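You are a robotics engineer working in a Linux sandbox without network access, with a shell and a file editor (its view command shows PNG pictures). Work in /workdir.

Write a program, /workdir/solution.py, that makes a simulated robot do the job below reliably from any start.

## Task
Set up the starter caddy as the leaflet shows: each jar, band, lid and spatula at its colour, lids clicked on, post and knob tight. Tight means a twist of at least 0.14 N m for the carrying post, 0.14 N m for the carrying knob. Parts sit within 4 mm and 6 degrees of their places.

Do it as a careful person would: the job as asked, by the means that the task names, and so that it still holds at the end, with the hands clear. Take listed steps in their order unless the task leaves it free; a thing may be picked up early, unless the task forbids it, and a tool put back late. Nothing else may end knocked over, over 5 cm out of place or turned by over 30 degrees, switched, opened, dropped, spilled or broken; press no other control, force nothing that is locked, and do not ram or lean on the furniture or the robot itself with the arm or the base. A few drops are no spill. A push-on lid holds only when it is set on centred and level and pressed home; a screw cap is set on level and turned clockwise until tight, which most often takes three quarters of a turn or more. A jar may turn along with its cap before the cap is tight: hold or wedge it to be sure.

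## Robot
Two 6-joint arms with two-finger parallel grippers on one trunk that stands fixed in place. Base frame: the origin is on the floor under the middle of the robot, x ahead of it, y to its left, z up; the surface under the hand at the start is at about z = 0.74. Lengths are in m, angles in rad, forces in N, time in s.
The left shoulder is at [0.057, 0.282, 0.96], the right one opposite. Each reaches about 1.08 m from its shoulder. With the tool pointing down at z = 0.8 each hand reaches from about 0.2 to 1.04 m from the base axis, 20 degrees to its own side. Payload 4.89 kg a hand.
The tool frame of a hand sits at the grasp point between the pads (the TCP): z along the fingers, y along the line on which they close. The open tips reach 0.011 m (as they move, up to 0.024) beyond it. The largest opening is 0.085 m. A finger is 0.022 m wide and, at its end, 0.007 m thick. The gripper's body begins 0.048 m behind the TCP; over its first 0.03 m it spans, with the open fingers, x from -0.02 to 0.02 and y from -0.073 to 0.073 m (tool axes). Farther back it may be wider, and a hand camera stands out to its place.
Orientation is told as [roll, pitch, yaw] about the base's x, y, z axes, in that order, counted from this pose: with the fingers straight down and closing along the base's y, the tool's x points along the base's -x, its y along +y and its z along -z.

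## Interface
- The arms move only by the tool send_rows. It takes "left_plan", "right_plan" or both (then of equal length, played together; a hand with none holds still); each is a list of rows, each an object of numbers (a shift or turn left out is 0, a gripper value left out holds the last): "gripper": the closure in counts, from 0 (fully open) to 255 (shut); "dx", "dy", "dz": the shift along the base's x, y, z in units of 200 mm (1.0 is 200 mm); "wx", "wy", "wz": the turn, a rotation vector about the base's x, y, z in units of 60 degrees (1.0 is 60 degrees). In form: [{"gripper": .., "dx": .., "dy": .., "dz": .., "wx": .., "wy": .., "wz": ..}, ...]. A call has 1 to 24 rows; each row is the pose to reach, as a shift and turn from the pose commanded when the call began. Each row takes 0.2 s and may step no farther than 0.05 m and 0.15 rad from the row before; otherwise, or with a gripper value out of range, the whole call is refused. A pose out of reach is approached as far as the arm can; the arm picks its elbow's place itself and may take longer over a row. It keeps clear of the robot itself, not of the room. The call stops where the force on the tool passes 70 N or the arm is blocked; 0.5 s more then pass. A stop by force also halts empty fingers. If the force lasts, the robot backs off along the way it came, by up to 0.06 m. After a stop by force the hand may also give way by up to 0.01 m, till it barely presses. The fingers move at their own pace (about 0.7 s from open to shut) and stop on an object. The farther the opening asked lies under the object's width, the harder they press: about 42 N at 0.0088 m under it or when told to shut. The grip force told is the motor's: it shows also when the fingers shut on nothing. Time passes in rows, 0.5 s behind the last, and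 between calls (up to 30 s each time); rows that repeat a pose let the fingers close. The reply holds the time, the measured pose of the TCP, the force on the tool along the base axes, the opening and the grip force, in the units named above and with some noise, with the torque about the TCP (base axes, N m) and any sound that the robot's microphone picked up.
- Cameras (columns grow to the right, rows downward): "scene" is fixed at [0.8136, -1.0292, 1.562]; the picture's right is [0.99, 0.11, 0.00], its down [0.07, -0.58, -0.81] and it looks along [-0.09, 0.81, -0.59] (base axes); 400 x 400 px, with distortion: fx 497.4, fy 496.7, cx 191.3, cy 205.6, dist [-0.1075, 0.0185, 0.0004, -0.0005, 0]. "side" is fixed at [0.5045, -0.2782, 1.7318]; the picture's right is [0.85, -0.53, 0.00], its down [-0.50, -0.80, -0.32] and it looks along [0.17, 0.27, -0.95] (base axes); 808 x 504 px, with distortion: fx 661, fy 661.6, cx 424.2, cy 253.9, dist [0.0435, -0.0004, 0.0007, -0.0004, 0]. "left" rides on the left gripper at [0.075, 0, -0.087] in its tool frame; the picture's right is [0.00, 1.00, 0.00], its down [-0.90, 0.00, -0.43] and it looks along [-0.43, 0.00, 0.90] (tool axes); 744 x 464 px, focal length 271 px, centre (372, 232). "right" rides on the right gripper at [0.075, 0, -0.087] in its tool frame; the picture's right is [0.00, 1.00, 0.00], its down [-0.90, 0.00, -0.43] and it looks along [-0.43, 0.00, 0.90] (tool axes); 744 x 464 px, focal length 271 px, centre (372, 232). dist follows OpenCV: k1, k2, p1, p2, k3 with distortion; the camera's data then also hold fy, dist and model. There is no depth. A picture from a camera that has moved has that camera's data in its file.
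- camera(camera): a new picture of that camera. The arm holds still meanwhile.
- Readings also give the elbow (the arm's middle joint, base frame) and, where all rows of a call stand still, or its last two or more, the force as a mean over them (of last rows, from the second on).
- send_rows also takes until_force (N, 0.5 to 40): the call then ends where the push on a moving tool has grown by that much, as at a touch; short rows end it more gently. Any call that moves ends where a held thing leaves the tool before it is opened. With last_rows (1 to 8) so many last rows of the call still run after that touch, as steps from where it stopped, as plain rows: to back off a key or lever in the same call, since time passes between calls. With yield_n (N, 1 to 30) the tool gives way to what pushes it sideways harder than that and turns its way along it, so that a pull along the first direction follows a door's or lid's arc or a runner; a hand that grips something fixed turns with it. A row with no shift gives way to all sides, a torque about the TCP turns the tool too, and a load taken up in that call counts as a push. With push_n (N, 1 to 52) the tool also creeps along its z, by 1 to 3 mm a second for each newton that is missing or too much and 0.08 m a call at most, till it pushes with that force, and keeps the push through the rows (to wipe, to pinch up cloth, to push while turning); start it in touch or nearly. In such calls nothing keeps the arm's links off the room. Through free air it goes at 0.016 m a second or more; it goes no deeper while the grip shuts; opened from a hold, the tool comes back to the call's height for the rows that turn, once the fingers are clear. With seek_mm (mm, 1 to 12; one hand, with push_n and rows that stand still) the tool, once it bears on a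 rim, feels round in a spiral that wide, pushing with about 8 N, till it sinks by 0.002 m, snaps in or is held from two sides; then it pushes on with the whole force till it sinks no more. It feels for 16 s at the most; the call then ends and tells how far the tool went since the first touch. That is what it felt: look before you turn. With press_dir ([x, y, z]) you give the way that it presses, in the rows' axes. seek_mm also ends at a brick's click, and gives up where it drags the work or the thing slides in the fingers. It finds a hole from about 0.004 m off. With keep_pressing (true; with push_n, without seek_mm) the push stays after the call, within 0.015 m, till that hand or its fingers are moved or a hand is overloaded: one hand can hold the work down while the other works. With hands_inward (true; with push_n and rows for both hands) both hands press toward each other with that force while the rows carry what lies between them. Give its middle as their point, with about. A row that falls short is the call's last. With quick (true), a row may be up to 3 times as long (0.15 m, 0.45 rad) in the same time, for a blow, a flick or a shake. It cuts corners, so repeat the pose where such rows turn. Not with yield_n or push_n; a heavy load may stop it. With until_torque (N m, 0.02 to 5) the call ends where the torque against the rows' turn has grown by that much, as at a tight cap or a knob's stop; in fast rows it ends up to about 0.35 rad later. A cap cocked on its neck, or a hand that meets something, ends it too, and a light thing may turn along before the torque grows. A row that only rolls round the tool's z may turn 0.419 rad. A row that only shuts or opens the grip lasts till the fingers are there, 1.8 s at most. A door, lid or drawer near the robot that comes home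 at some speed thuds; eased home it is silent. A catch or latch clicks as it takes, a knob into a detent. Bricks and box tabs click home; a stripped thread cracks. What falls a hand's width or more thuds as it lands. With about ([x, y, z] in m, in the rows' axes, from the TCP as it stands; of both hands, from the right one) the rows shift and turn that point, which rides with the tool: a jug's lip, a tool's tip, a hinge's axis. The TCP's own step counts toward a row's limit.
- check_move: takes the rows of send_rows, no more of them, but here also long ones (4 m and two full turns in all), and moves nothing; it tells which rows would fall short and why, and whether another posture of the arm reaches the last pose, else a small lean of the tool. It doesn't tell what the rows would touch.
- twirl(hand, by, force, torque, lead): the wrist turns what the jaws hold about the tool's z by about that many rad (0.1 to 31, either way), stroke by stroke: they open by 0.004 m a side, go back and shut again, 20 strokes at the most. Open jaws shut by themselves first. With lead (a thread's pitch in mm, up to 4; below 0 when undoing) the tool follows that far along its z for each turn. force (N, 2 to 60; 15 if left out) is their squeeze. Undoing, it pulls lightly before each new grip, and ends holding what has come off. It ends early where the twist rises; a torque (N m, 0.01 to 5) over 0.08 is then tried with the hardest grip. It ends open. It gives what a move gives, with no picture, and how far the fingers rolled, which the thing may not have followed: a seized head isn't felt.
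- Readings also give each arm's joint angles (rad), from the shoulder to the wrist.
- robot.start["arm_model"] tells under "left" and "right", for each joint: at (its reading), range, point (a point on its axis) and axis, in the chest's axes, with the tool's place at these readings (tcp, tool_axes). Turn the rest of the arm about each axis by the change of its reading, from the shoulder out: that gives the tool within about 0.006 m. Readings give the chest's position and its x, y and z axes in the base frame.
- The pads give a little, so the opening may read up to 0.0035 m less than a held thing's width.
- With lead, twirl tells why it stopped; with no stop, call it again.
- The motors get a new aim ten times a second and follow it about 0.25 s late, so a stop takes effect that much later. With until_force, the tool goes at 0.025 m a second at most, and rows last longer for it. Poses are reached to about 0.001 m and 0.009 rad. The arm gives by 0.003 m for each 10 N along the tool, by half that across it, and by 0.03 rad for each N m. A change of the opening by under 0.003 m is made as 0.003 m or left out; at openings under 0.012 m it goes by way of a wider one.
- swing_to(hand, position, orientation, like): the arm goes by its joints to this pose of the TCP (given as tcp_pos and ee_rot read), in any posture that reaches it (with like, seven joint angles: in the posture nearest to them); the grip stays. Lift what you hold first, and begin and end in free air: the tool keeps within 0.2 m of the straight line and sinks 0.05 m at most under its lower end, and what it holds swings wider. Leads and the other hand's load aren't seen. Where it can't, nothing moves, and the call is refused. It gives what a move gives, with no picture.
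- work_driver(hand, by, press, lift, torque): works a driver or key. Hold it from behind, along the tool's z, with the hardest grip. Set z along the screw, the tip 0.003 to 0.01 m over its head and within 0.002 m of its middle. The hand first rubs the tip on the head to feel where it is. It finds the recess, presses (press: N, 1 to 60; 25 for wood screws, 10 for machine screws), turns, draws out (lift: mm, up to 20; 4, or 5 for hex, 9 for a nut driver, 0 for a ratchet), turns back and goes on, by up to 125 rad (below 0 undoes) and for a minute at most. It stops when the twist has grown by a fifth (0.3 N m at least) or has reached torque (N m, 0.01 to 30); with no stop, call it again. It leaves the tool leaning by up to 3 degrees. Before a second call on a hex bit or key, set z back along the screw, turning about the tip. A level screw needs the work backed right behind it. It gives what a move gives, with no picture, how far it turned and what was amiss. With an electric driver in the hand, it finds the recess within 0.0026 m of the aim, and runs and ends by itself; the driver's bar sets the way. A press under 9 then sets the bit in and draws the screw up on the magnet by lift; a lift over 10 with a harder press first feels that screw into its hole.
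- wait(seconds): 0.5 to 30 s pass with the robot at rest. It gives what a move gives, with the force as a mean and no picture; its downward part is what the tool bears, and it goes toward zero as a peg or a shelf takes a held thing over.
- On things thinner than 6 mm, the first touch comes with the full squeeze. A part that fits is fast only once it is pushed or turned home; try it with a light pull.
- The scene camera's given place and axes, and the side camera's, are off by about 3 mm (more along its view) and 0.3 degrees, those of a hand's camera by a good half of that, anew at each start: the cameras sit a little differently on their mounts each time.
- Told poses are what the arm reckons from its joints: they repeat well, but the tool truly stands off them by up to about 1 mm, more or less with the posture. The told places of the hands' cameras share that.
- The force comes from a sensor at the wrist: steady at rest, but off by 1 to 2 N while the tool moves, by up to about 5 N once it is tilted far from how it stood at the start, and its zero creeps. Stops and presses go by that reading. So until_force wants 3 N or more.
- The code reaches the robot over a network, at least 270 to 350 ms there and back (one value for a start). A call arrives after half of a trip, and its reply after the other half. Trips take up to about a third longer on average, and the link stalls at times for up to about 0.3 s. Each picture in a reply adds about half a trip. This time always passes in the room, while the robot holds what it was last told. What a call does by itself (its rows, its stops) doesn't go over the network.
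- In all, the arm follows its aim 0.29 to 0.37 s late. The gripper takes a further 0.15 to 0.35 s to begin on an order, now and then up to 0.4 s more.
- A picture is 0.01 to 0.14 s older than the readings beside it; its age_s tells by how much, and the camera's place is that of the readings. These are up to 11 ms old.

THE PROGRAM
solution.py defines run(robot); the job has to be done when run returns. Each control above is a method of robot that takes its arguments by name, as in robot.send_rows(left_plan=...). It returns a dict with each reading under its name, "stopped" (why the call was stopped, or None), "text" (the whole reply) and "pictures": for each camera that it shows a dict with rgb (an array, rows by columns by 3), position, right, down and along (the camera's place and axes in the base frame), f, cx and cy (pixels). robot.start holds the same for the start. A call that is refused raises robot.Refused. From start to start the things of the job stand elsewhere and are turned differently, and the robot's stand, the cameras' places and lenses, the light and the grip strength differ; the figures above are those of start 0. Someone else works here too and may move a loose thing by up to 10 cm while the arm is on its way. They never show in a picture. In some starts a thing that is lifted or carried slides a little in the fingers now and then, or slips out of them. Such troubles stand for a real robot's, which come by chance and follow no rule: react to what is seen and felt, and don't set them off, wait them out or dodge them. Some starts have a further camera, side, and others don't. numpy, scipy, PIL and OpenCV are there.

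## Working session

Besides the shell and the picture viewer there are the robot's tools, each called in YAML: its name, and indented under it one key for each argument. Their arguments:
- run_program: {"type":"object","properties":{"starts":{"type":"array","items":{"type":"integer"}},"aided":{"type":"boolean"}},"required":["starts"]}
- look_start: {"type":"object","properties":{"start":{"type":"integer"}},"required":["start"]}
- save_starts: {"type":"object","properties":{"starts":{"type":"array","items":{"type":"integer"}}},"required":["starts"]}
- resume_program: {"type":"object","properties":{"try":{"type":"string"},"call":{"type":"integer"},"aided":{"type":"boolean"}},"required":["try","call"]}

Start 0 reads:
time: 0.0
left_tcp_pos: [0.5376, 0.2741, 0.9931]
left_ee_rot: [0.0, 0.0, 0.0]
left_wrist_force: [0.0, 0.0, 0.0]
left_wrist_torque: [0.0, 0.0, 0.0]
left_gripper_width: 0.0853
left_gripper_force: 0.1
left_joint angles: [0.024, 0.044, 0.0, 1.918, 1.962, 1.571, 0.026]
left_elbow: [0.0792, 0.4132, 1.3848]
right_tcp_pos: [0.5442, -0.136, 1.0228]
right_ee_rot: [0.0, 0.0, 0.0]
right_wrist_force: [0.0, 0.0, 0.0]
right_wrist_torque: [0.0, 0.0, 0.0]
right_gripper_width: 0.0853
right_gripper_force: 0.1
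right_joint angles: [0.29, 0.166, 0.0, 1.702, 1.868, 1.571, 0.29]
right_elbow: [0.1251, -0.393, 1.379]
chest position: [-0.0, 0.0001, 0.9602]
chest axes: [[1.0, 0.0002, 0.0], [-0.0002, 1.0, 0.0], [0.0, 0.0, 1.0]]
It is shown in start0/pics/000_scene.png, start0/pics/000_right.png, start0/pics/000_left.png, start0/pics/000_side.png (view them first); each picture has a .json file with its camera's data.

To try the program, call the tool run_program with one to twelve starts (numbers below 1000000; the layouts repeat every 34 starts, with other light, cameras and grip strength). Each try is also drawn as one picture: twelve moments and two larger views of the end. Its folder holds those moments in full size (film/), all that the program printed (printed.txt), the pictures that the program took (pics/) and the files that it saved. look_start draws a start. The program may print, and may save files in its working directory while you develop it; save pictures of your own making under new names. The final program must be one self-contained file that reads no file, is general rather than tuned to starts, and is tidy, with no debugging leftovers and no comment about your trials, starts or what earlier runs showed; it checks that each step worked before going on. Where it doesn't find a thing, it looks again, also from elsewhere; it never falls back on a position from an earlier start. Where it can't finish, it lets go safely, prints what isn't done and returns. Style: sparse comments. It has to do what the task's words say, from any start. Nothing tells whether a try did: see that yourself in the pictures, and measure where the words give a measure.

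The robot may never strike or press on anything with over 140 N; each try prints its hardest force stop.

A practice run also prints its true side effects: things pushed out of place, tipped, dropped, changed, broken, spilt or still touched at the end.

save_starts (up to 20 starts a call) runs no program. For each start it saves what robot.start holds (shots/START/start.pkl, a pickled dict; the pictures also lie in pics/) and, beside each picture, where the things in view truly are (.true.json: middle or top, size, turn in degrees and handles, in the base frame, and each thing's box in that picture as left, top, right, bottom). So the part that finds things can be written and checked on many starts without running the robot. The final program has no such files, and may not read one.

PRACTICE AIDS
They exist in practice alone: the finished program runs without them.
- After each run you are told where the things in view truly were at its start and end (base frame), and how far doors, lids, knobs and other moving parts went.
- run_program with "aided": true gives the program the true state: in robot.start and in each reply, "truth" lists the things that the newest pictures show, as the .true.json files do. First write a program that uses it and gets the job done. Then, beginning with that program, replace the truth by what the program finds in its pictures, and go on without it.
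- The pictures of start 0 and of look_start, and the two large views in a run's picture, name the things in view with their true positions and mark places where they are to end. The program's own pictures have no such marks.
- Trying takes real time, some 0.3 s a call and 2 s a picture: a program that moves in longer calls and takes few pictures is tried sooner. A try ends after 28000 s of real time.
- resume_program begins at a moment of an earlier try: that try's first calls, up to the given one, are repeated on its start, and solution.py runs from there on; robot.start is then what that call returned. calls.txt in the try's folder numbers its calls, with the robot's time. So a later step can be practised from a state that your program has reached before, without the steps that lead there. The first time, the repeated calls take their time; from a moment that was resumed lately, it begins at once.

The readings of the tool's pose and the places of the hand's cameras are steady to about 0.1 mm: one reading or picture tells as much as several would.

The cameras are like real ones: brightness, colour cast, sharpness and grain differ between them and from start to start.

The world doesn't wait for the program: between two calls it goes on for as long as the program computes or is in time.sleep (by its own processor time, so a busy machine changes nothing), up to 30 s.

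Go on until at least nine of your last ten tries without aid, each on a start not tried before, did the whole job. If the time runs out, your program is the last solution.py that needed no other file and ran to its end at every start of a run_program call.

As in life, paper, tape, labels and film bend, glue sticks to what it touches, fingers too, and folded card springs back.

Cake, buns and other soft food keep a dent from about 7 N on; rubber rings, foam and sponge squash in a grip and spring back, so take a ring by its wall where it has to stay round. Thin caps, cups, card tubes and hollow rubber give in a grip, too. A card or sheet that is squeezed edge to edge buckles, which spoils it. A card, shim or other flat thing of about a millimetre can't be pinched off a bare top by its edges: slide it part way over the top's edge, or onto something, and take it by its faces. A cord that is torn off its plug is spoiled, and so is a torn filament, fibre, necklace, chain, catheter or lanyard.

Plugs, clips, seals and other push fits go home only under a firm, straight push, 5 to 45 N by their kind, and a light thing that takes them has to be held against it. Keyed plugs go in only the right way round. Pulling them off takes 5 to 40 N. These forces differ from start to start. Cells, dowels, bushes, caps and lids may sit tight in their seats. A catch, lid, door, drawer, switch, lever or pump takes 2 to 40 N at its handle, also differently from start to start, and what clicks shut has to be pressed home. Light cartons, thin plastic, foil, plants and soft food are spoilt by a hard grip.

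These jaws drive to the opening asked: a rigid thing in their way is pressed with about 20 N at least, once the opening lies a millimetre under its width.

```bash
cd /workdir; ls -laR . | head -50; cat start0/pics/*.json; nproc; free -g; python3 -c "import cv2, scipy, numpy, sys; print(cv2.__version__, scipy.__version__, numpy.__version__, sys.version)"; pip list 2>/dev/null
```

```text
.:
total 16
drwxr-xr-x  4 agent agent 4096 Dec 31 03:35 .
drwxr-xr-x 22 root  root  4096 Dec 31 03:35 ..
drwxr-xr-x  2 agent agent 4096 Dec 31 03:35 pics
drwxr-xr-x  3 agent agent 4096 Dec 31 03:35 start0

./pics:
total 8
drwxr-xr-x 2 agent agent 4096 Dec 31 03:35 .
drwxr-xr-x 4 agent agent 4096 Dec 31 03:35 ..

./start0:
total 12
drwxr-xr-x 3 agent agent 4096 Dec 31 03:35 .
drwxr-xr-x 4 agent agent 4096 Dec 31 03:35 ..
drwxr-xr-x 2 agent agent 4096 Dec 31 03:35 pics

./start0/pics:
total 1792
drwxr-xr-x 2 agent agent   4096 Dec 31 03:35 .
drwxr-xr-x 3 agent agent   4096 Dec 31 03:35 ..
-rw-r--r-- 1 agent agent    195 Jan  1  1970 000_left.json
-rw-r--r-- 1 agent agent 465384 Jan  1  1970 000_left.png
-rw-r--r-- 1 agent agent    195 Jan  1  1970 000_right.json
-rw-r--r-- 1 agent agent 510501 Jan  1  1970 000_right.png
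-rw-r--r-- 1 agent agent    275 Jan  1  1970 000_scene.json
-rw-r--r-- 1 agent agent 286229 Jan  1  1970 000_scene.png
-rw-r--r-- 1 agent agent    277 Jan  1  1970 000_side.json
-rw-r--r-- 1 agent agent 544482 Jan  1  1970 000_side.png
{"position": [0.4629, 0.2735, 1.08], "right": [-0.0014, 1.0, -0.0017], "down": [0.9029, 0.0019, 0.4299], "along": [0.4299, -0.0009, -0.9029], "f": 271.1, "cx": 372.0, "cy": 232.0, "age_s": 0.031}{"position": [0.4692, -0.1351, 1.11], "right": [-0.0003, 1.0, -0.0017], "down": [0.9026, 0.001, 0.4303], "along": [0.4303, -0.0014, -0.9026], "f": 271.1, "cx": 372.0, "cy": 232.0, "age_s": 0.029}{"position": [0.8136, -1.0292, 1.562], "right": [0.9936, 0.1126, 0.0], "down": [0.066, -0.5822, -0.8104], "along": [-0.0913, 0.8052, -0.5859], "f": 497.4, "cx": 191.3, "cy": 205.6, "fy": 496.7, "dist": [-0.1075, 0.0185, 0.0004, -0.0005, 0], "model": "radial", "age_s": 0.051}{"position": [0.5045, -0.2782, 1.7318], "right": [0.8481, -0.5299, 0.0], "down": [-0.5015, -0.8027, -0.3227], "along": [0.171, 0.2737, -0.9465], "f": 661.0, "cx": 424.2, "cy": 253.9, "fy": 661.6, "dist": [0.0435, -0.0004, 0.0007, -0.0004, 0], "model": "radial", "age_s": 0.042}2
               total        used        free      shared  buff/cache   available
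Mem:               3           0           3           0           0           3
Swap:              0           0           0
4.12.0 1.16.1 2.3.5 3.13.15 (main, Aug  5 2026, 12:25:43) [GCC 15.3.0]
```

View /workdir/start0/pics/000_scene.png

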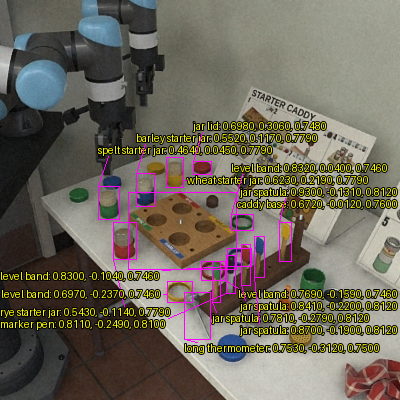

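View /workdir/start0/pics/000_side.png

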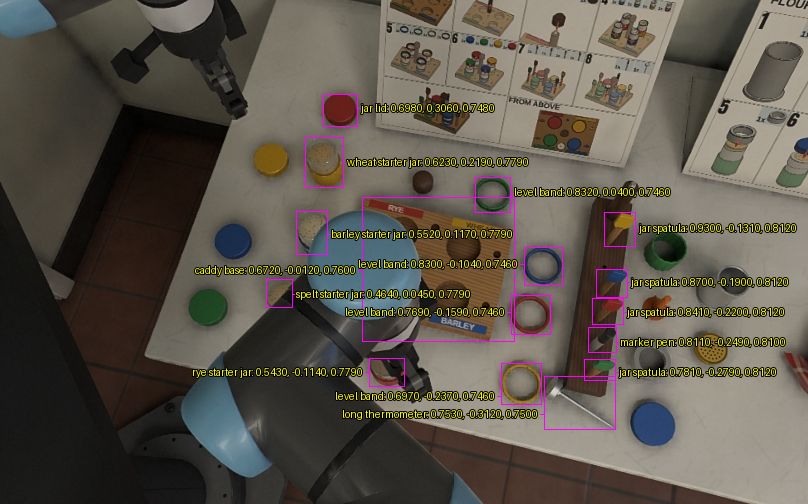

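View /workdir/start0/pics/000_left.png

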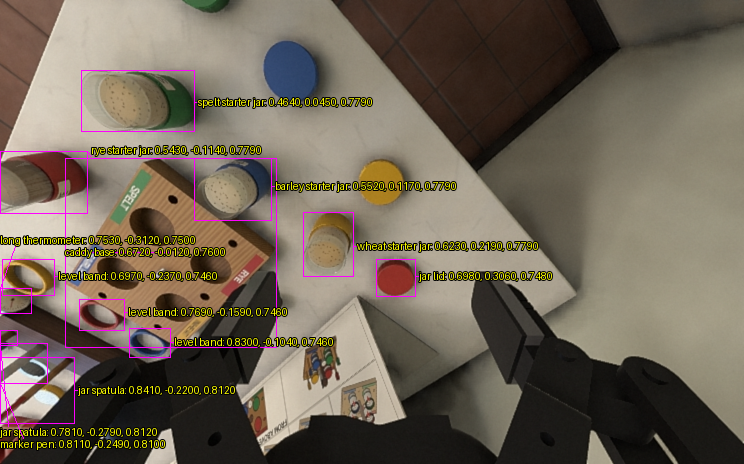

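View /workdir/start0/pics/000_right.png

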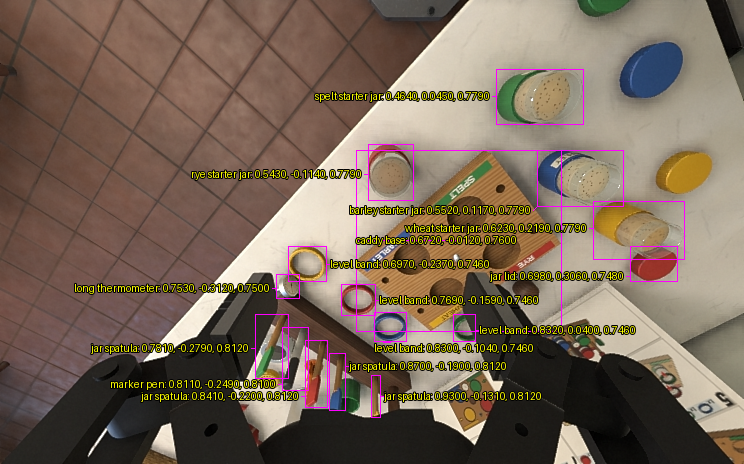

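save_starts:
  starts: [0,1,2,3,4,5,6,7,8,9,10,11,12,13,14,15,16]

```text
shots/0: start.pkl, pics/000_scene.true.json, pics/000_right.true.json, pics/000_left.true.json, pics/000_side.true.json
shots/1: start.pkl, pics/000_scene.true.json, pics/000_right.true.json, pics/000_left.true.json, pics/000_side.true.json
shots/2: start.pkl, pics/000_scene.true.json, pics/000_right.true.json, pics/000_left.true.json, pics/000_side.true.json
shots/3: start.pkl, pics/000_scene.true.json, pics/000_right.true.json, pics/000_left.true.json, pics/000_side.true.json
shots/4: start.pkl, pics/000_scene.true.json, pics/000_right.true.json, pics/000_left.true.json, pics/000_side.true.json
shots/5: start.pkl, pics/000_scene.true.json, pics/000_right.true.json, pics/000_left.true.json, pics/000_side.true.json
shots/6: start.pkl, pics/000_scene.true.json, pics/000_right.true.json, pics/000_left.true.json, pics/000_side.true.json
shots/7: start.pkl, pics/000_scene.true.json, pics/000_right.true.json, pics/000_left.true.json, pics/000_side.true.json
shots/8: start.pkl, pics/000_scene.true.json, pics/000_right.true.json, pics/000_left.true.json, pics/000_side.true.json
shots/9: start.pkl, pics/000_scene.true.json, pics/000_right.true.json, pics/000_left.true.json, pics/000_side.true.json
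shots/10: start.pkl, pics/000_scene.true.json, pics/000_right.true.json, pics/000_left.true.json, pics/000_side.true.json
shots/11: start.pkl, pics/000_scene.true.json, pics/000_right.true.json, pics/000_left.true.json, pics/000_side.true.json
shots/12: start.pkl, pics/000_scene.true.json, pics/000_right.true.json, pics/000_left.true.json, pics/000_side.true.json
shots/13: start.pkl, pics/000_scene.true.json, pics/000_right.true.json, pics/000_left.true.json, pics/000_side.true.json
shots/14: start.pkl, pics/000_scene.true.json, pics/000_right.true.json, pics/000_left.true.json, pics/000_side.true.json
shots/15: start.pkl, pics/000_scene.true.json, pics/000_right.true.json, pics/000_left.true.json, pics/000_side.true.json
shots/16: start.pkl, pics/000_scene.true.json, pics/000_right.true.json, pics/000_left.true.json, pics/000_side.true.json
```

```bash
cd /workdir; ls -R shots | head -40; for f in shots/0/pics/*.true.json; do echo $f; cat $f; echo; done
```

```text
shots:
0
1
10
11
12
13
14
15
16
2
3
4
5
6
7
8
9

shots/0:
pics
start.pkl

shots/0/pics:
000_left.json
000_left.png
000_left.true.json
000_right.json
000_right.png
000_right.true.json
000_scene.json
000_scene.png
000_scene.true.json
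000_side.json
000_side.png
000_side.true.json

shots/1:
pics
start.pkl
shots/0/pics/000_left.true.json
{"time_s": 0.0, "things": [{"name": "caddy base", "centre": [0.672, -0.012, 0.76], "size": [0.24, 0.176, 0.04], "yaw": -46.0, "tilt": 0, "foot_top_z": [0.74, 0.78], "box": [65, 158, 276, 347]}, {"name": "rye starter jar", "centre": [0.543, -0.114, 0.779], "size": [0.053, 0.053, 0.078], "yaw": 125.0, "tilt": 0, "foot_top_z": [0.74, 0.818], "box": [0, 151, 87, 213]}, {"name": "level band", "centre": [0.769, -0.159, 0.746], "size": [0.058, 0.058, 0.012], "yaw": -51.0, "tilt": 0, "foot_top_z": [0.74, 0.752], "box": [79, 299, 124, 330]}, {"name": "jar spatula", "centre": [0.841, -0.22, 0.812], "size": [0.022, 0.011, 0.132], "yaw": -45.0, "tilt": 0, "foot_top_z": [0.746, 0.878], "box": [0, 357, 74, 423]}, {"name": "wheat starter jar", "centre": [0.623, 0.219, 0.779], "size": [0.053, 0.053, 0.078], "yaw": 149.0, "tilt": 0, "foot_top_z": [0.74, 0.818], "box": [303, 212, 353, 276]}, {"name": "level band", "centre": [0.697, -0.237, 0.746], "size": [0.058, 0.058, 0.012], "yaw": 91.0, "tilt": 0, "foot_top_z": [0.74, 0.752], "box": [2, 259, 54, 295]}, {"name": "jar spatula", "centre": [0.93, -0.131, 0.812], "size": [0.022, 0.011, 0.132], "yaw": -45.0, "tilt": 0, "foot_top_z": [0.746, 0.878]}, {"name": "spelt starter jar", "centre": [0.464, 0.045, 0.779], "size": [0.053, 0.053, 0.078], "yaw": -107.0, "tilt": 0, "foot_top_z": [0.74, 0.818], "box": [81, 70, 194, 131]}, {"name": "level band", "centre": [0.832, 0.04, 0.746], "size": [0.058, 0.058, 0.012], "yaw": -18.0, "tilt": 0, "foot_top_z": [0.74, 0.752]}, {"name": "jar spatula", "centre": [0.781, -0.279, 0.812], "size": [0.022, 0.011, 0.132], "yaw": -45.0, "tilt": 0, "foot_top_z": [0.746, 0.878], "box": [0, 330, 17, 345]}, {"name": "barley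 starter jar", "centre": [0.552, 0.117, 0.779], "size": [0.053, 0.053, 0.078], "yaw": -71.0, "tilt": 0, "foot_top_z": [0.74, 0.818], "box": [194, 158, 271, 220]}, {"name": "level band", "centre": [0.83, -0.104, 0.746], "size": [0.058, 0.058, 0.012], "yaw": -123.0, "tilt": 0, "foot_top_z": [0.74, 0.752], "box": [129, 328, 170, 357]}, {"name": "jar spatula", "centre": [0.87, -0.19, 0.812], "size": [0.022, 0.011, 0.132], "yaw": -45.0, "tilt": 0, "foot_top_z": [0.746, 0.878]}, {"name": "long thermometer", "centre": [0.753, -0.312, 0.75], "size": [0.036, 0.036, 0.11], "yaw": -154.0, "tilt": 81, "foot_top_z": [0.724, 0.777], "box": [0, 288, 31, 313]}, {"name": "marker pen", "centre": [0.811, -0.249, 0.81], "size": [0.014, 0.014, 0.128], "yaw": -45.0, "tilt": 0, "foot_top_z": [0.746, 0.874], "box": [0, 343, 47, 383]}, {"name": "jar lid", "centre": [0.698, 0.306, 0.748], "size": [0.055, 0.055, 0.016], "yaw": 99.0, "tilt": 0, "foot_top_z": [0.74, 0.756], "box": [376, 259, 415, 296]}]}
shots/0/pics/000_right.true.json
{"time_s": 0.0, "things": [{"name": "caddy base", "centre": [0.672, -0.012, 0.76], "size": [0.24, 0.176, 0.04], "yaw": -46.0, "tilt": 0, "foot_top_z": [0.74, 0.78], "box": [356, 150, 561, 331]}, {"name": "rye starter jar", "centre": [0.543, -0.114, 0.779], "size": [0.053, 0.053, 0.078], "yaw": 125.0, "tilt": 0, "foot_top_z": [0.74, 0.818], "box": [368, 144, 413, 200]}, {"name": "level band", "centre": [0.769, -0.159, 0.746], "size": [0.058, 0.058, 0.012], "yaw": -51.0, "tilt": 0, "foot_top_z": [0.74, 0.752], "box": [341, 284, 375, 315]}, {"name": "jar spatula", "centre": [0.841, -0.22, 0.812], "size": [0.022, 0.011, 0.132], "yaw": -45.0, "tilt": 0, "foot_top_z": [0.746, 0.878], "box": [305, 340, 327, 407]}, {"name": "wheat starter jar", "centre": [0.623, 0.219, 0.779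], "size": [0.053, 0.053, 0.078], "yaw": 149.0, "tilt": 0, "foot_top_z": [0.74, 0.818], "box": [593, 201, 684, 259]}, {"name": "level band", "centre": [0.697, -0.237, 0.746], "size": [0.058, 0.058, 0.012], "yaw": 91.0, "tilt": 0, "foot_top_z": [0.74, 0.752], "box": [288, 246, 326, 281]}, {"name": "jar spatula", "centre": [0.93, -0.131, 0.812], "size": [0.022, 0.011, 0.132], "yaw": -45.0, "tilt": 0, "foot_top_z": [0.746, 0.878], "box": [371, 375, 380, 417]}, {"name": "spelt starter jar", "centre": [0.464, 0.045, 0.779], "size": [0.053, 0.053, 0.078], "yaw": -107.0, "tilt": 0, "foot_top_z": [0.74, 0.818], "box": [496, 69, 583, 124]}, {"name": "level band", "centre": [0.832, 0.04, 0.746], "size": [0.058, 0.058, 0.012], "yaw": -18.0, "tilt": 0, "foot_top_z": [0.74, 0.752], "box": [453, 314, 475, 341]}, {"name": "jar spatula", "centre": [0.781, -0.279, 0.812], "size": [0.022, 0.011, 0.132], "yaw": -45.0, "tilt": 0, "foot_top_z": [0.746, 0.878], "box": [255, 314, 288, 378]}, {"name": "barley starter jar", "centre": [0.552, 0.117, 0.779], "size": [0.053, 0.053, 0.078], "yaw": -71.0, "tilt": 0, "foot_top_z": [0.74, 0.818], "box": [537, 150, 623, 206]}, {"name": "level band", "centre": [0.83, -0.104, 0.746], "size": [0.058, 0.058, 0.012], "yaw": -123.0, "tilt": 0, "foot_top_z": [0.74, 0.752], "box": [374, 312, 406, 341]}, {"name": "jar spatula", "centre": [0.87, -0.19, 0.812], "size": [0.022, 0.011, 0.132], "yaw": -45.0, "tilt": 0, "foot_top_z": [0.746, 0.878], "box": [329, 353, 345, 410]}, {"name": "long thermometer", "centre": [0.753, -0.312, 0.75], "size": [0.036, 0.036, 0.11], "yaw": -154.0, "tilt": 81, "foot_top_z": [0.724, 0.777], "box": [276, 274, 299, 298]}, {"name": "marker pen", "centre": [0.811, -0.249, 0.81], "size": [0.014, 0.014, 0.128], "yaw": -45.0, "tilt": 0, "foot_top_z":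 [0.746, 0.874], "box": [282, 327, 308, 390]}, {"name": "jar lid", "centre": [0.698, 0.306, 0.748], "size": [0.055, 0.055, 0.016], "yaw": 99.0, "tilt": 0, "foot_top_z": [0.74, 0.756], "box": [630, 246, 677, 281]}]}
shots/0/pics/000_scene.true.json
{"time_s": 0.0, "things": [{"name": "caddy base", "centre": [0.672, -0.012, 0.76], "size": [0.24, 0.176, 0.04], "yaw": -46.0, "tilt": 0, "foot_top_z": [0.74, 0.78], "box": [128, 192, 236, 269]}, {"name": "rye starter jar", "centre": [0.543, -0.114, 0.779], "size": [0.053, 0.053, 0.078], "yaw": 125.0, "tilt": 0, "foot_top_z": [0.74, 0.818], "box": [113, 222, 136, 259]}, {"name": "level band", "centre": [0.769, -0.159, 0.746], "size": [0.058, 0.058, 0.012], "yaw": -51.0, "tilt": 0, "foot_top_z": [0.74, 0.752], "box": [201, 261, 225, 280]}, {"name": "jar spatula", "centre": [0.841, -0.22, 0.812], "size": [0.022, 0.011, 0.132], "yaw": -45.0, "tilt": 0, "foot_top_z": [0.746, 0.878], "box": [241, 244, 250, 285]}, {"name": "wheat starter jar", "centre": [0.623, 0.219, 0.779], "size": [0.053, 0.053, 0.078], "yaw": 149.0, "tilt": 0, "foot_top_z": [0.74, 0.818], "box": [166, 157, 183, 187]}, {"name": "level band", "centre": [0.697, -0.237, 0.746], "size": [0.058, 0.058, 0.012], "yaw": 91.0, "tilt": 0, "foot_top_z": [0.74, 0.752], "box": [167, 281, 192, 302]}, {"name": "jar spatula", "centre": [0.93, -0.131, 0.812], "size": [0.022, 0.011, 0.132], "yaw": -45.0, "tilt": 0, "foot_top_z": [0.746, 0.878], "box": [279, 222, 291, 261]}, {"name": "spelt starter jar", "centre": [0.464, 0.045, 0.779], "size": [0.053, 0.053, 0.078], "yaw": -107.0, "tilt": 0, "foot_top_z": [0.74, 0.818], "box": [98, 186, 119, 219]}, {"name": "level band", "centre": [0.832, 0.04, 0.746], "size": [0.058, 0.058, 0.012], "yaw": -18.0, "tilt": 0, "foot_top_z": [0.74, 0.752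], "box": [231, 214, 253, 230]}, {"name": "jar spatula", "centre": [0.781, -0.279, 0.812], "size": [0.022, 0.011, 0.132], "yaw": -45.0, "tilt": 0, "foot_top_z": [0.746, 0.878], "box": [212, 261, 220, 302]}, {"name": "barley starter jar", "centre": [0.552, 0.117, 0.779], "size": [0.053, 0.053, 0.078], "yaw": -71.0, "tilt": 0, "foot_top_z": [0.74, 0.818], "box": [136, 173, 154, 206]}, {"name": "level band", "centre": [0.83, -0.104, 0.746], "size": [0.058, 0.058, 0.012], "yaw": -123.0, "tilt": 0, "foot_top_z": [0.74, 0.752], "box": [227, 248, 251, 266]}, {"name": "jar spatula", "centre": [0.87, -0.19, 0.812], "size": [0.022, 0.011, 0.132], "yaw": -45.0, "tilt": 0, "foot_top_z": [0.746, 0.878], "box": [254, 236, 264, 277]}, {"name": "long thermometer", "centre": [0.753, -0.312, 0.75], "size": [0.036, 0.036, 0.11], "yaw": -154.0, "tilt": 81, "foot_top_z": [0.724, 0.777], "box": [184, 292, 210, 339]}, {"name": "marker pen", "centre": [0.811, -0.249, 0.81], "size": [0.014, 0.014, 0.128], "yaw": -45.0, "tilt": 0, "foot_top_z": [0.746, 0.874], "box": [226, 255, 235, 293]}, {"name": "jar lid", "centre": [0.698, 0.306, 0.748], "size": [0.055, 0.055, 0.016], "yaw": 99.0, "tilt": 0, "foot_top_z": [0.74, 0.756], "box": [193, 161, 211, 174]}]}
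shots/0/pics/000_side.true.json
{"time_s": 0.0, "things": [{"name": "caddy base", "centre": [0.672, -0.012, 0.76], "size": [0.24, 0.176, 0.04], "yaw": -46.0, "tilt": 0, "foot_top_z": [0.74, 0.78], "box": [362, 197, 514, 341]}, {"name": "rye starter jar", "centre": [0.543, -0.114, 0.779], "size": [0.053, 0.053, 0.078], "yaw": 125.0, "tilt": 0, "foot_top_z": [0.74, 0.818], "box": [369, 358, 404, 386]}, {"name": "level band", "centre": [0.769, -0.159, 0.746], "size": [0.058, 0.058, 0.012], "yaw": -51.0, "tilt": 0, "foot_top_z": [0.74, 0.752], "box": [511, 295, 550, 334]}, {"name": "jar spatula", "centre": [0.841, -0.22, 0.812], "size": [0.022, 0.011, 0.132], "yaw": -45.0, "tilt": 0, "foot_top_z": [0.746, 0.878], "box": [592, 298, 623, 324]}, {"name": "wheat starter jar", "centre": [0.623, 0.219, 0.779], "size": [0.053, 0.053, 0.078], "yaw": 149.0, "tilt": 0, "foot_top_z": [0.74, 0.818], "box": [305, 137, 343, 187]}, {"name": "level band", "centre": [0.697, -0.237, 0.746], "size": [0.058, 0.058, 0.012], "yaw": 91.0, "tilt": 0, "foot_top_z": [0.74, 0.752], "box": [501, 363, 541, 404]}, {"name": "jar spatula", "centre": [0.93, -0.131, 0.812], "size": [0.022, 0.011, 0.132], "yaw": -45.0, "tilt": 0, "foot_top_z": [0.746, 0.878], "box": [604, 212, 635, 246]}, {"name": "spelt starter jar", "centre": [0.464, 0.045, 0.779], "size": [0.053, 0.053, 0.078], "yaw": -107.0, "tilt": 0, "foot_top_z": [0.74, 0.818], "box": [266, 279, 292, 307]}, {"name": "level band", "centre": [0.832, 0.04, 0.746], "size": [0.058, 0.058, 0.012], "yaw": -18.0, "tilt": 0, "foot_top_z": [0.74, 0.752], "box": [475, 177, 510, 212]}, {"name": "jar spatula", "centre": [0.781, -0.279, 0.812], "size": [0.022, 0.011, 0.132], "yaw": -45.0, "tilt": 0, "foot_top_z": [0.746, 0.878], "box": [584, 359, 615, 380]}, {"name":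 "barley starter jar", "centre": [0.552, 0.117, 0.779], "size": [0.053, 0.053, 0.078], "yaw": -71.0, "tilt": 0, "foot_top_z": [0.74, 0.818], "box": [296, 211, 327, 254]}, {"name": "level band", "centre": [0.83, -0.104, 0.746], "size": [0.058, 0.058, 0.012], "yaw": -123.0, "tilt": 0, "foot_top_z": [0.74, 0.752], "box": [524, 247, 562, 285]}, {"name": "jar spatula", "centre": [0.87, -0.19, 0.812], "size": [0.022, 0.011, 0.132], "yaw": -45.0, "tilt": 0, "foot_top_z": [0.746, 0.878], "box": [596, 269, 627, 297]}, {"name": "long thermometer", "centre": [0.753, -0.312, 0.75], "size": [0.036, 0.036, 0.11], "yaw": -154.0, "tilt": 81, "foot_top_z": [0.724, 0.777], "box": [544, 376, 615, 429]}, {"name": "marker pen", "centre": [0.811, -0.249, 0.81], "size": [0.014, 0.014, 0.128], "yaw": -45.0, "tilt": 0, "foot_top_z": [0.746, 0.874], "box": [588, 327, 616, 352]}, {"name": "jar lid", "centre": [0.698, 0.306, 0.748], "size": [0.055, 0.055, 0.016], "yaw": 99.0, "tilt": 0, "foot_top_z": [0.74, 0.756], "box": [323, 94, 357, 126]}]}
```

save_starts:
  starts: [17,18,19,20,21,22,23,24,25,26,27,28,29,30,31,32,33]

```text
shots/17: start.pkl, pics/000_scene.true.json, pics/000_right.true.json, pics/000_left.true.json, pics/000_side.true.json
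shots/18: start.pkl, pics/000_scene.true.json, pics/000_right.true.json, pics/000_left.true.json, pics/000_side.true.json
shots/19: start.pkl, pics/000_scene.true.json, pics/000_right.true.json, pics/000_left.true.json, pics/000_side.true.json
shots/20: start.pkl, pics/000_scene.true.json, pics/000_right.true.json, pics/000_left.true.json, pics/000_side.true.json
shots/21: start.pkl, pics/000_scene.true.json, pics/000_right.true.json, pics/000_left.true.json, pics/000_side.true.json
shots/22: start.pkl, pics/000_scene.true.json, pics/000_right.true.json, pics/000_left.true.json, pics/000_side.true.json
shots/23: start.pkl, pics/000_scene.true.json, pics/000_right.true.json, pics/000_left.true.json, pics/000_side.true.json
shots/24: start.pkl, pics/000_scene.true.json, pics/000_right.true.json, pics/000_left.true.json, pics/000_side.true.json
shots/25: start.pkl, pics/000_scene.true.json, pics/000_right.true.json, pics/000_left.true.json, pics/000_side.true.json
shots/26: start.pkl, pics/000_scene.true.json, pics/000_right.true.json, pics/000_left.true.json, pics/000_side.true.json
shots/27: start.pkl, pics/000_scene.true.json, pics/000_right.true.json, pics/000_left.true.json, pics/000_side.true.json
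shots/28: start.pkl, pics/000_scene.true.json, pics/000_right.true.json, pics/000_left.true.json, pics/000_side.true.json
shots/29: start.pkl, pics/000_scene.true.json, pics/000_right.true.json, pics/000_left.true.json, pics/000_side.true.json
shots/30: start.pkl, pics/000_scene.true.json, pics/000_right.true.json, pics/000_left.true.json, pics/000_side.true.json
shots/31: start.pkl, pics/000_scene.true.json, pics/000_right.true.json, pics/000_left.true.json, pics/000_side.true.json
shots/32: start.pkl, pics/000_scene.true.json, pics/000_right.true.json, pics/000_left.true.json, pics/000_side.true.json
shots/33: start.pkl, pics/000_scene.true.json, pics/000_right.true.json, pics/000_left.true.json, pics/000_side.true.json
```

```bash
cd /workdir; python3 -c "
import pickle, json
s=pickle.load(open('shots/0/start.pkl','rb'))
for k,v in s.items():
    if k=='pictures':
        for c,p in v.items(): print(c,{a:(b if a!='rgb' else b.shape) for a,b in p.items()})
    else: print(k, v)
for i in range(17):
    import glob
    names=set()
    for f in glob.glob(f'shots/{i}/pics/*.true.json'):
        t=json.load(open(f))
        for th in t['things']: names.add((th['name'],tuple(th['centre'])))
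    from collections import Counter
    print(i, dict(Counter(n for n,_ in names)))
"
python3 -c "
from PIL import Image
im=Image.open('/workdir/shots/0/pics/000_side.png'); im.resize((1616,1008),Image.LANCZOS).save('/tmp/a.png')
im=Image.open('/workdir/shots/0/pics/000_scene.png'); im.resize((1200,1200),Image.LANCZOS).save('/tmp/b.png')
"
```

```text
stopped None
text time: 0.0
left_tcp_pos: [0.5376, 0.2741, 0.9931]
left_ee_rot: [0.0, 0.0, 0.0]
left_wrist_force: [0.0, 0.0, 0.0]
left_wrist_torque: [0.0, 0.0, 0.0]
left_gripper_width: 0.0853
left_gripper_force: 0.1
left_joint angles: [0.024, 0.044, 0.0, 1.918, 1.962, 1.571, 0.026]
left_elbow: [0.0792, 0.4132, 1.3848]
right_tcp_pos: [0.5442, -0.136, 1.0228]
right_ee_rot: [0.0, 0.0, 0.0]
right_wrist_force: [0.0, 0.0, 0.0]
right_wrist_torque: [0.0, 0.0, 0.0]
right_gripper_width: 0.0853
right_gripper_force: 0.1
right_joint angles: [0.29, 0.166, 0.0, 1.702, 1.868, 1.571, 0.29]
right_elbow: [0.1251, -0.393, 1.379]
chest position: [-0.0, 0.0001, 0.9602]
chest axes: [[1.0, 0.0002, 0.0], [-0.0002, 1.0, 0.0], [0.0, 0.0, 1.0]]
time 0.0
left_tcp_pos [0.5376, 0.2741, 0.9931]
left_ee_rot [0.0, 0.0, 0.0]
left_wrist_force [0.0, 0.0, 0.0]
left_wrist_torque [0.0, 0.0, 0.0]
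left_gripper_width 0.0853
left_gripper_force 0.1
left_joint angles [0.024, 0.044, 0.0, 1.918, 1.962, 1.571, 0.026]
left_elbow [0.0792, 0.4132, 1.3848]
right_tcp_pos [0.5442, -0.136, 1.0228]
right_ee_rot [0.0, 0.0, 0.0]
right_wrist_force [0.0, 0.0, 0.0]
right_wrist_torque [0.0, 0.0, 0.0]
right_gripper_width 0.0853
right_gripper_force 0.1
right_joint angles [0.29, 0.166, 0.0, 1.702, 1.868, 1.571, 0.29]
right_elbow [0.1251, -0.393, 1.379]
chest position [-0.0, 0.0001, 0.9602]
chest axes [[1.0, 0.0002, 0.0], [-0.0002, 1.0, 0.0], [0.0, 0.0, 1.0]]
scene {'position': array([ 0.8136, -1.0292,  1.562 ]), 'right': array([0.9936, 0.1126, 0.    ]), 'down': array([ 0.066 , -0.5822, -0.8104]), 'along': array([-0.0913,  0.8052, -0.5859]), 'f': 497.4, 'cx': 191.3, 'cy': 205.6, 'fy': 496.7, 'dist': array([-0.1075,  0.0185,  0.0004, -0.0005,  0.    ]), 'model': 'radial', 'age_s': 0.051, 'rgb': (400, 400, 3)}
right {'position': array([ 0.4692, -0.1351,  1.11  ]), 'right': array([-3.0e-04,  1.0e+00, -1.7e-03]), 'down': array([0.9026, 0.001 , 0.4303]), 'along': array([ 0.4303, -0.0014, -0.9026]), 'f': 271.1, 'cx': 372.0, 'cy': 232.0, 'age_s': 0.029, 'rgb': (464, 744, 3)}
left {'position': array([0.4629, 0.2735, 1.08  ]), 'right': array([-0.0014,  1.    , -0.0017]), 'down': array([0.9029, 0.0019, 0.4299]), 'along': array([ 4.299e-01, -9.000e-04, -9.029e-01]), 'f': 271.1, 'cx': 372.0, 'cy': 232.0, 'age_s': 0.031, 'rgb': (464, 744, 3)}
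side {'position': array([ 0.5045, -0.2782,  1.7318]), 'right': array([ 0.8481, -0.5299,  0.    ]), 'down': array([-0.5015, -0.8027, -0.3227]), 'along': array([ 0.171 ,  0.2737, -0.9465]), 'f': 661.0, 'cx': 424.2, 'cy': 253.9, 'fy': 661.6, 'dist': array([ 0.0435, -0.0004,  0.0007, -0.0004,  0.    ]), 'model': 'radial', 'age_s': 0.042, 'rgb': (504, 808, 3)}
arm_model {'left': {'at': [0.02478, 0.04433, 0.0, 1.91759, 1.96192, 1.57045, 0.02548], 'range': [[-2.96706, 2.96706], [-1.65806, 1.95477], [0.0, 0.0], [0.03491, 2.86234], [-1.15192, 4.76475], [-2.96706, 2.96706], [-3.05433, 3.05433]], 'point': [[0.06, 0.42, 0.0], [0.0566, 0.282, 0.0], [0.0566, 0.282, 0.0], [0.0787, 0.4125, 0.4246], [0.441, 0.4036, 0.2751], [0.4378, 0.2766, 0.2751], [0.5378, 0.2741, 0.1751]], 'axis': [[0.0, 0.0, -1.0], [0.0248, 0.9997, 0.0], [0.0, 0.0, 0.0], [0.0248, 0.9997, 0.0], [-0.0248, -0.9997, 0.0], [0.9997, -0.0248, -0.0001], [0.0001, 0.0004, 1.0]], 'slides': [False, False, False, False, False, False, False], 'tcp': [0.5378, 0.274, 0.0331], 'tool_axes': [[-1.0, -0.0007, 0.0001], [-0.0007, 1.0, -0.0004], [-0.0001, -0.0004, -1.0]]}, 'right': {'at': [0.2892, 0.16546, 0.0, 1.70152, 1.86733, 1.5708, 0.28938], 'range': [[-2.96706, 2.96706], [-1.65806, 1.95477], [0.0, 0.0], [0.03491, 2.86234], [-1.15192, 4.76475], [-2.96706, 2.96706], [-3.05433, 3.05433]], 'point': [[0.06, -0.42, 0.0], [0.0207, -0.2877, 0.0], [0.0207, -0.2877, 0.0], [0.1251, -0.3933, 0.4192], [0.4845, -0.2864, 0.3048], [0.4482, -0.1647, 0.3048], [0.5441, -0.1362, 0.2048]], 'axis': [[0.0, 0.0, 1.0], [-0.2851, 0.9585, 0.0], [0.0, 0.0, 0.0], [-0.2851, 0.9585, 0.0], [0.2851, -0.9585, 0.0], [-0.9585, -0.2851, -0.0003], [0.0004, 0.0, -1.0]], 'slides': [False, False, False, False, False, False, False], 'tcp': [0.5442, -0.1362, 0.0628], 'tool_axes':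 [[-1.0, 0.0002, -0.0004], [0.0002, 1.0, 0.0], [0.0004, 0.0, -1.0]]}}
0 {'jar spatula': 4, 'level band': 4, 'jar lid': 1, 'wheat starter jar': 1, 'long thermometer': 1, 'rye starter jar': 1, 'barley starter jar': 1, 'marker pen': 1, 'caddy base': 1, 'spelt starter jar': 1}
1 {'level band': 4, 'jar lid': 1, 'caddy base': 1, 'barley starter jar': 1, 'wheat starter jar': 1, 'marker pen': 1, 'jar spatula': 4, 'long thermometer': 1, 'rye starter jar': 1, 'spelt starter jar': 1}
2 {'barley starter jar': 1, 'jar spatula': 4, 'long thermometer': 1, 'spelt starter jar': 1, 'rye starter jar': 1, 'marker pen': 1, 'level band': 4, 'wheat starter jar': 1, 'caddy base': 1, 'jar lid': 1}
3 {'wheat starter jar': 1, 'jar spatula': 4, 'level band': 4, 'rye starter jar': 1, 'jar lid': 1, 'caddy base': 1, 'long thermometer': 1, 'barley starter jar': 1, 'marker pen': 1, 'spelt starter jar': 1}
4 {'wheat starter jar': 1, 'jar spatula': 4, 'jar lid': 1, 'level band': 4, 'spelt starter jar': 1, 'caddy base': 1, 'long thermometer': 1, 'barley starter jar': 1, 'rye starter jar': 1, 'marker pen': 1}
5 {'marker pen': 1, 'wheat starter jar': 1, 'jar spatula': 4, 'spelt starter jar': 1, 'caddy base': 1, 'level band': 4, 'rye starter jar': 1, 'barley starter jar': 1, 'jar lid': 1, 'long thermometer': 1}
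6 {'barley starter jar': 1, 'jar spatula': 4, 'jar lid': 1, 'level band': 4, 'rye starter jar': 1, 'caddy base': 1, 'long thermometer': 1, 'marker pen': 1, 'wheat starter jar': 1, 'spelt starter jar': 1}
7 {'jar spatula': 4, 'long thermometer': 1, 'barley starter jar': 1, 'level band': 4, 'spelt starter jar': 1, 'jar lid': 1, 'rye starter jar': 1, 'caddy base': 1, 'wheat starter jar': 1, 'marker pen': 1}
8 {'level band': 4, 'wheat starter jar': 1, 'caddy base': 1, 'spelt starter jar': 1, 'jar spatula': 4, 'marker pen': 1, 'rye starter jar': 1, 'jar lid': 1, 'long thermometer': 1, 'barley starter jar': 1}
9 {'jar spatula': 4, 'long thermometer': 1, 'level band': 4, 'barley starter jar': 1, 'marker pen': 1, 'jar lid': 1, 'spelt starter jar': 1, 'wheat starter jar': 1, 'rye starter jar': 1, 'caddy base': 1}
10 {'jar spatula': 4, 'level band': 4, 'spelt starter jar': 1, 'rye starter jar': 1, 'caddy base': 1, 'barley starter jar': 1, 'wheat starter jar': 1, 'jar lid': 1, 'marker pen': 1, 'long thermometer': 1}
11 {'jar spatula': 4, 'level band': 4, 'caddy base': 1, 'marker pen': 1, 'jar lid': 1, 'long thermometer': 1, 'rye starter jar': 1, 'spelt starter jar': 1, 'barley starter jar': 1, 'wheat starter jar': 1}
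12 {'jar spatula': 4, 'jar lid': 1, 'rye starter jar': 1, 'level band': 4, 'barley starter jar': 1, 'marker pen': 1, 'wheat starter jar': 1, 'spelt starter jar': 1, 'caddy base': 1, 'long thermometer': 1}
13 {'rye starter jar': 1, 'level band': 4, 'jar spatula': 4, 'long thermometer': 1, 'marker pen': 1, 'caddy base': 1, 'spelt starter jar': 1, 'jar lid': 1, 'barley starter jar': 1, 'wheat starter jar': 1}
14 {'wheat starter jar': 1, 'barley starter jar': 1, 'level band': 4, 'caddy base': 1, 'jar spatula': 4, 'long thermometer': 1, 'spelt starter jar': 1, 'marker pen': 1, 'jar lid': 1, 'rye starter jar': 1}
15 {'jar lid': 1, 'long thermometer': 1, 'level band': 4, 'spelt starter jar': 1, 'jar spatula': 4, 'barley starter jar': 1, 'wheat starter jar': 1, 'rye starter jar': 1, 'marker pen': 1, 'caddy base': 1}
16 {'jar spatula': 4, 'level band': 4, 'barley starter jar': 1, 'marker pen': 1, 'rye starter jar': 1, 'wheat starter jar': 1, 'long thermometer': 1, 'jar lid': 1, 'spelt starter jar': 1, 'caddy base': 1}
```

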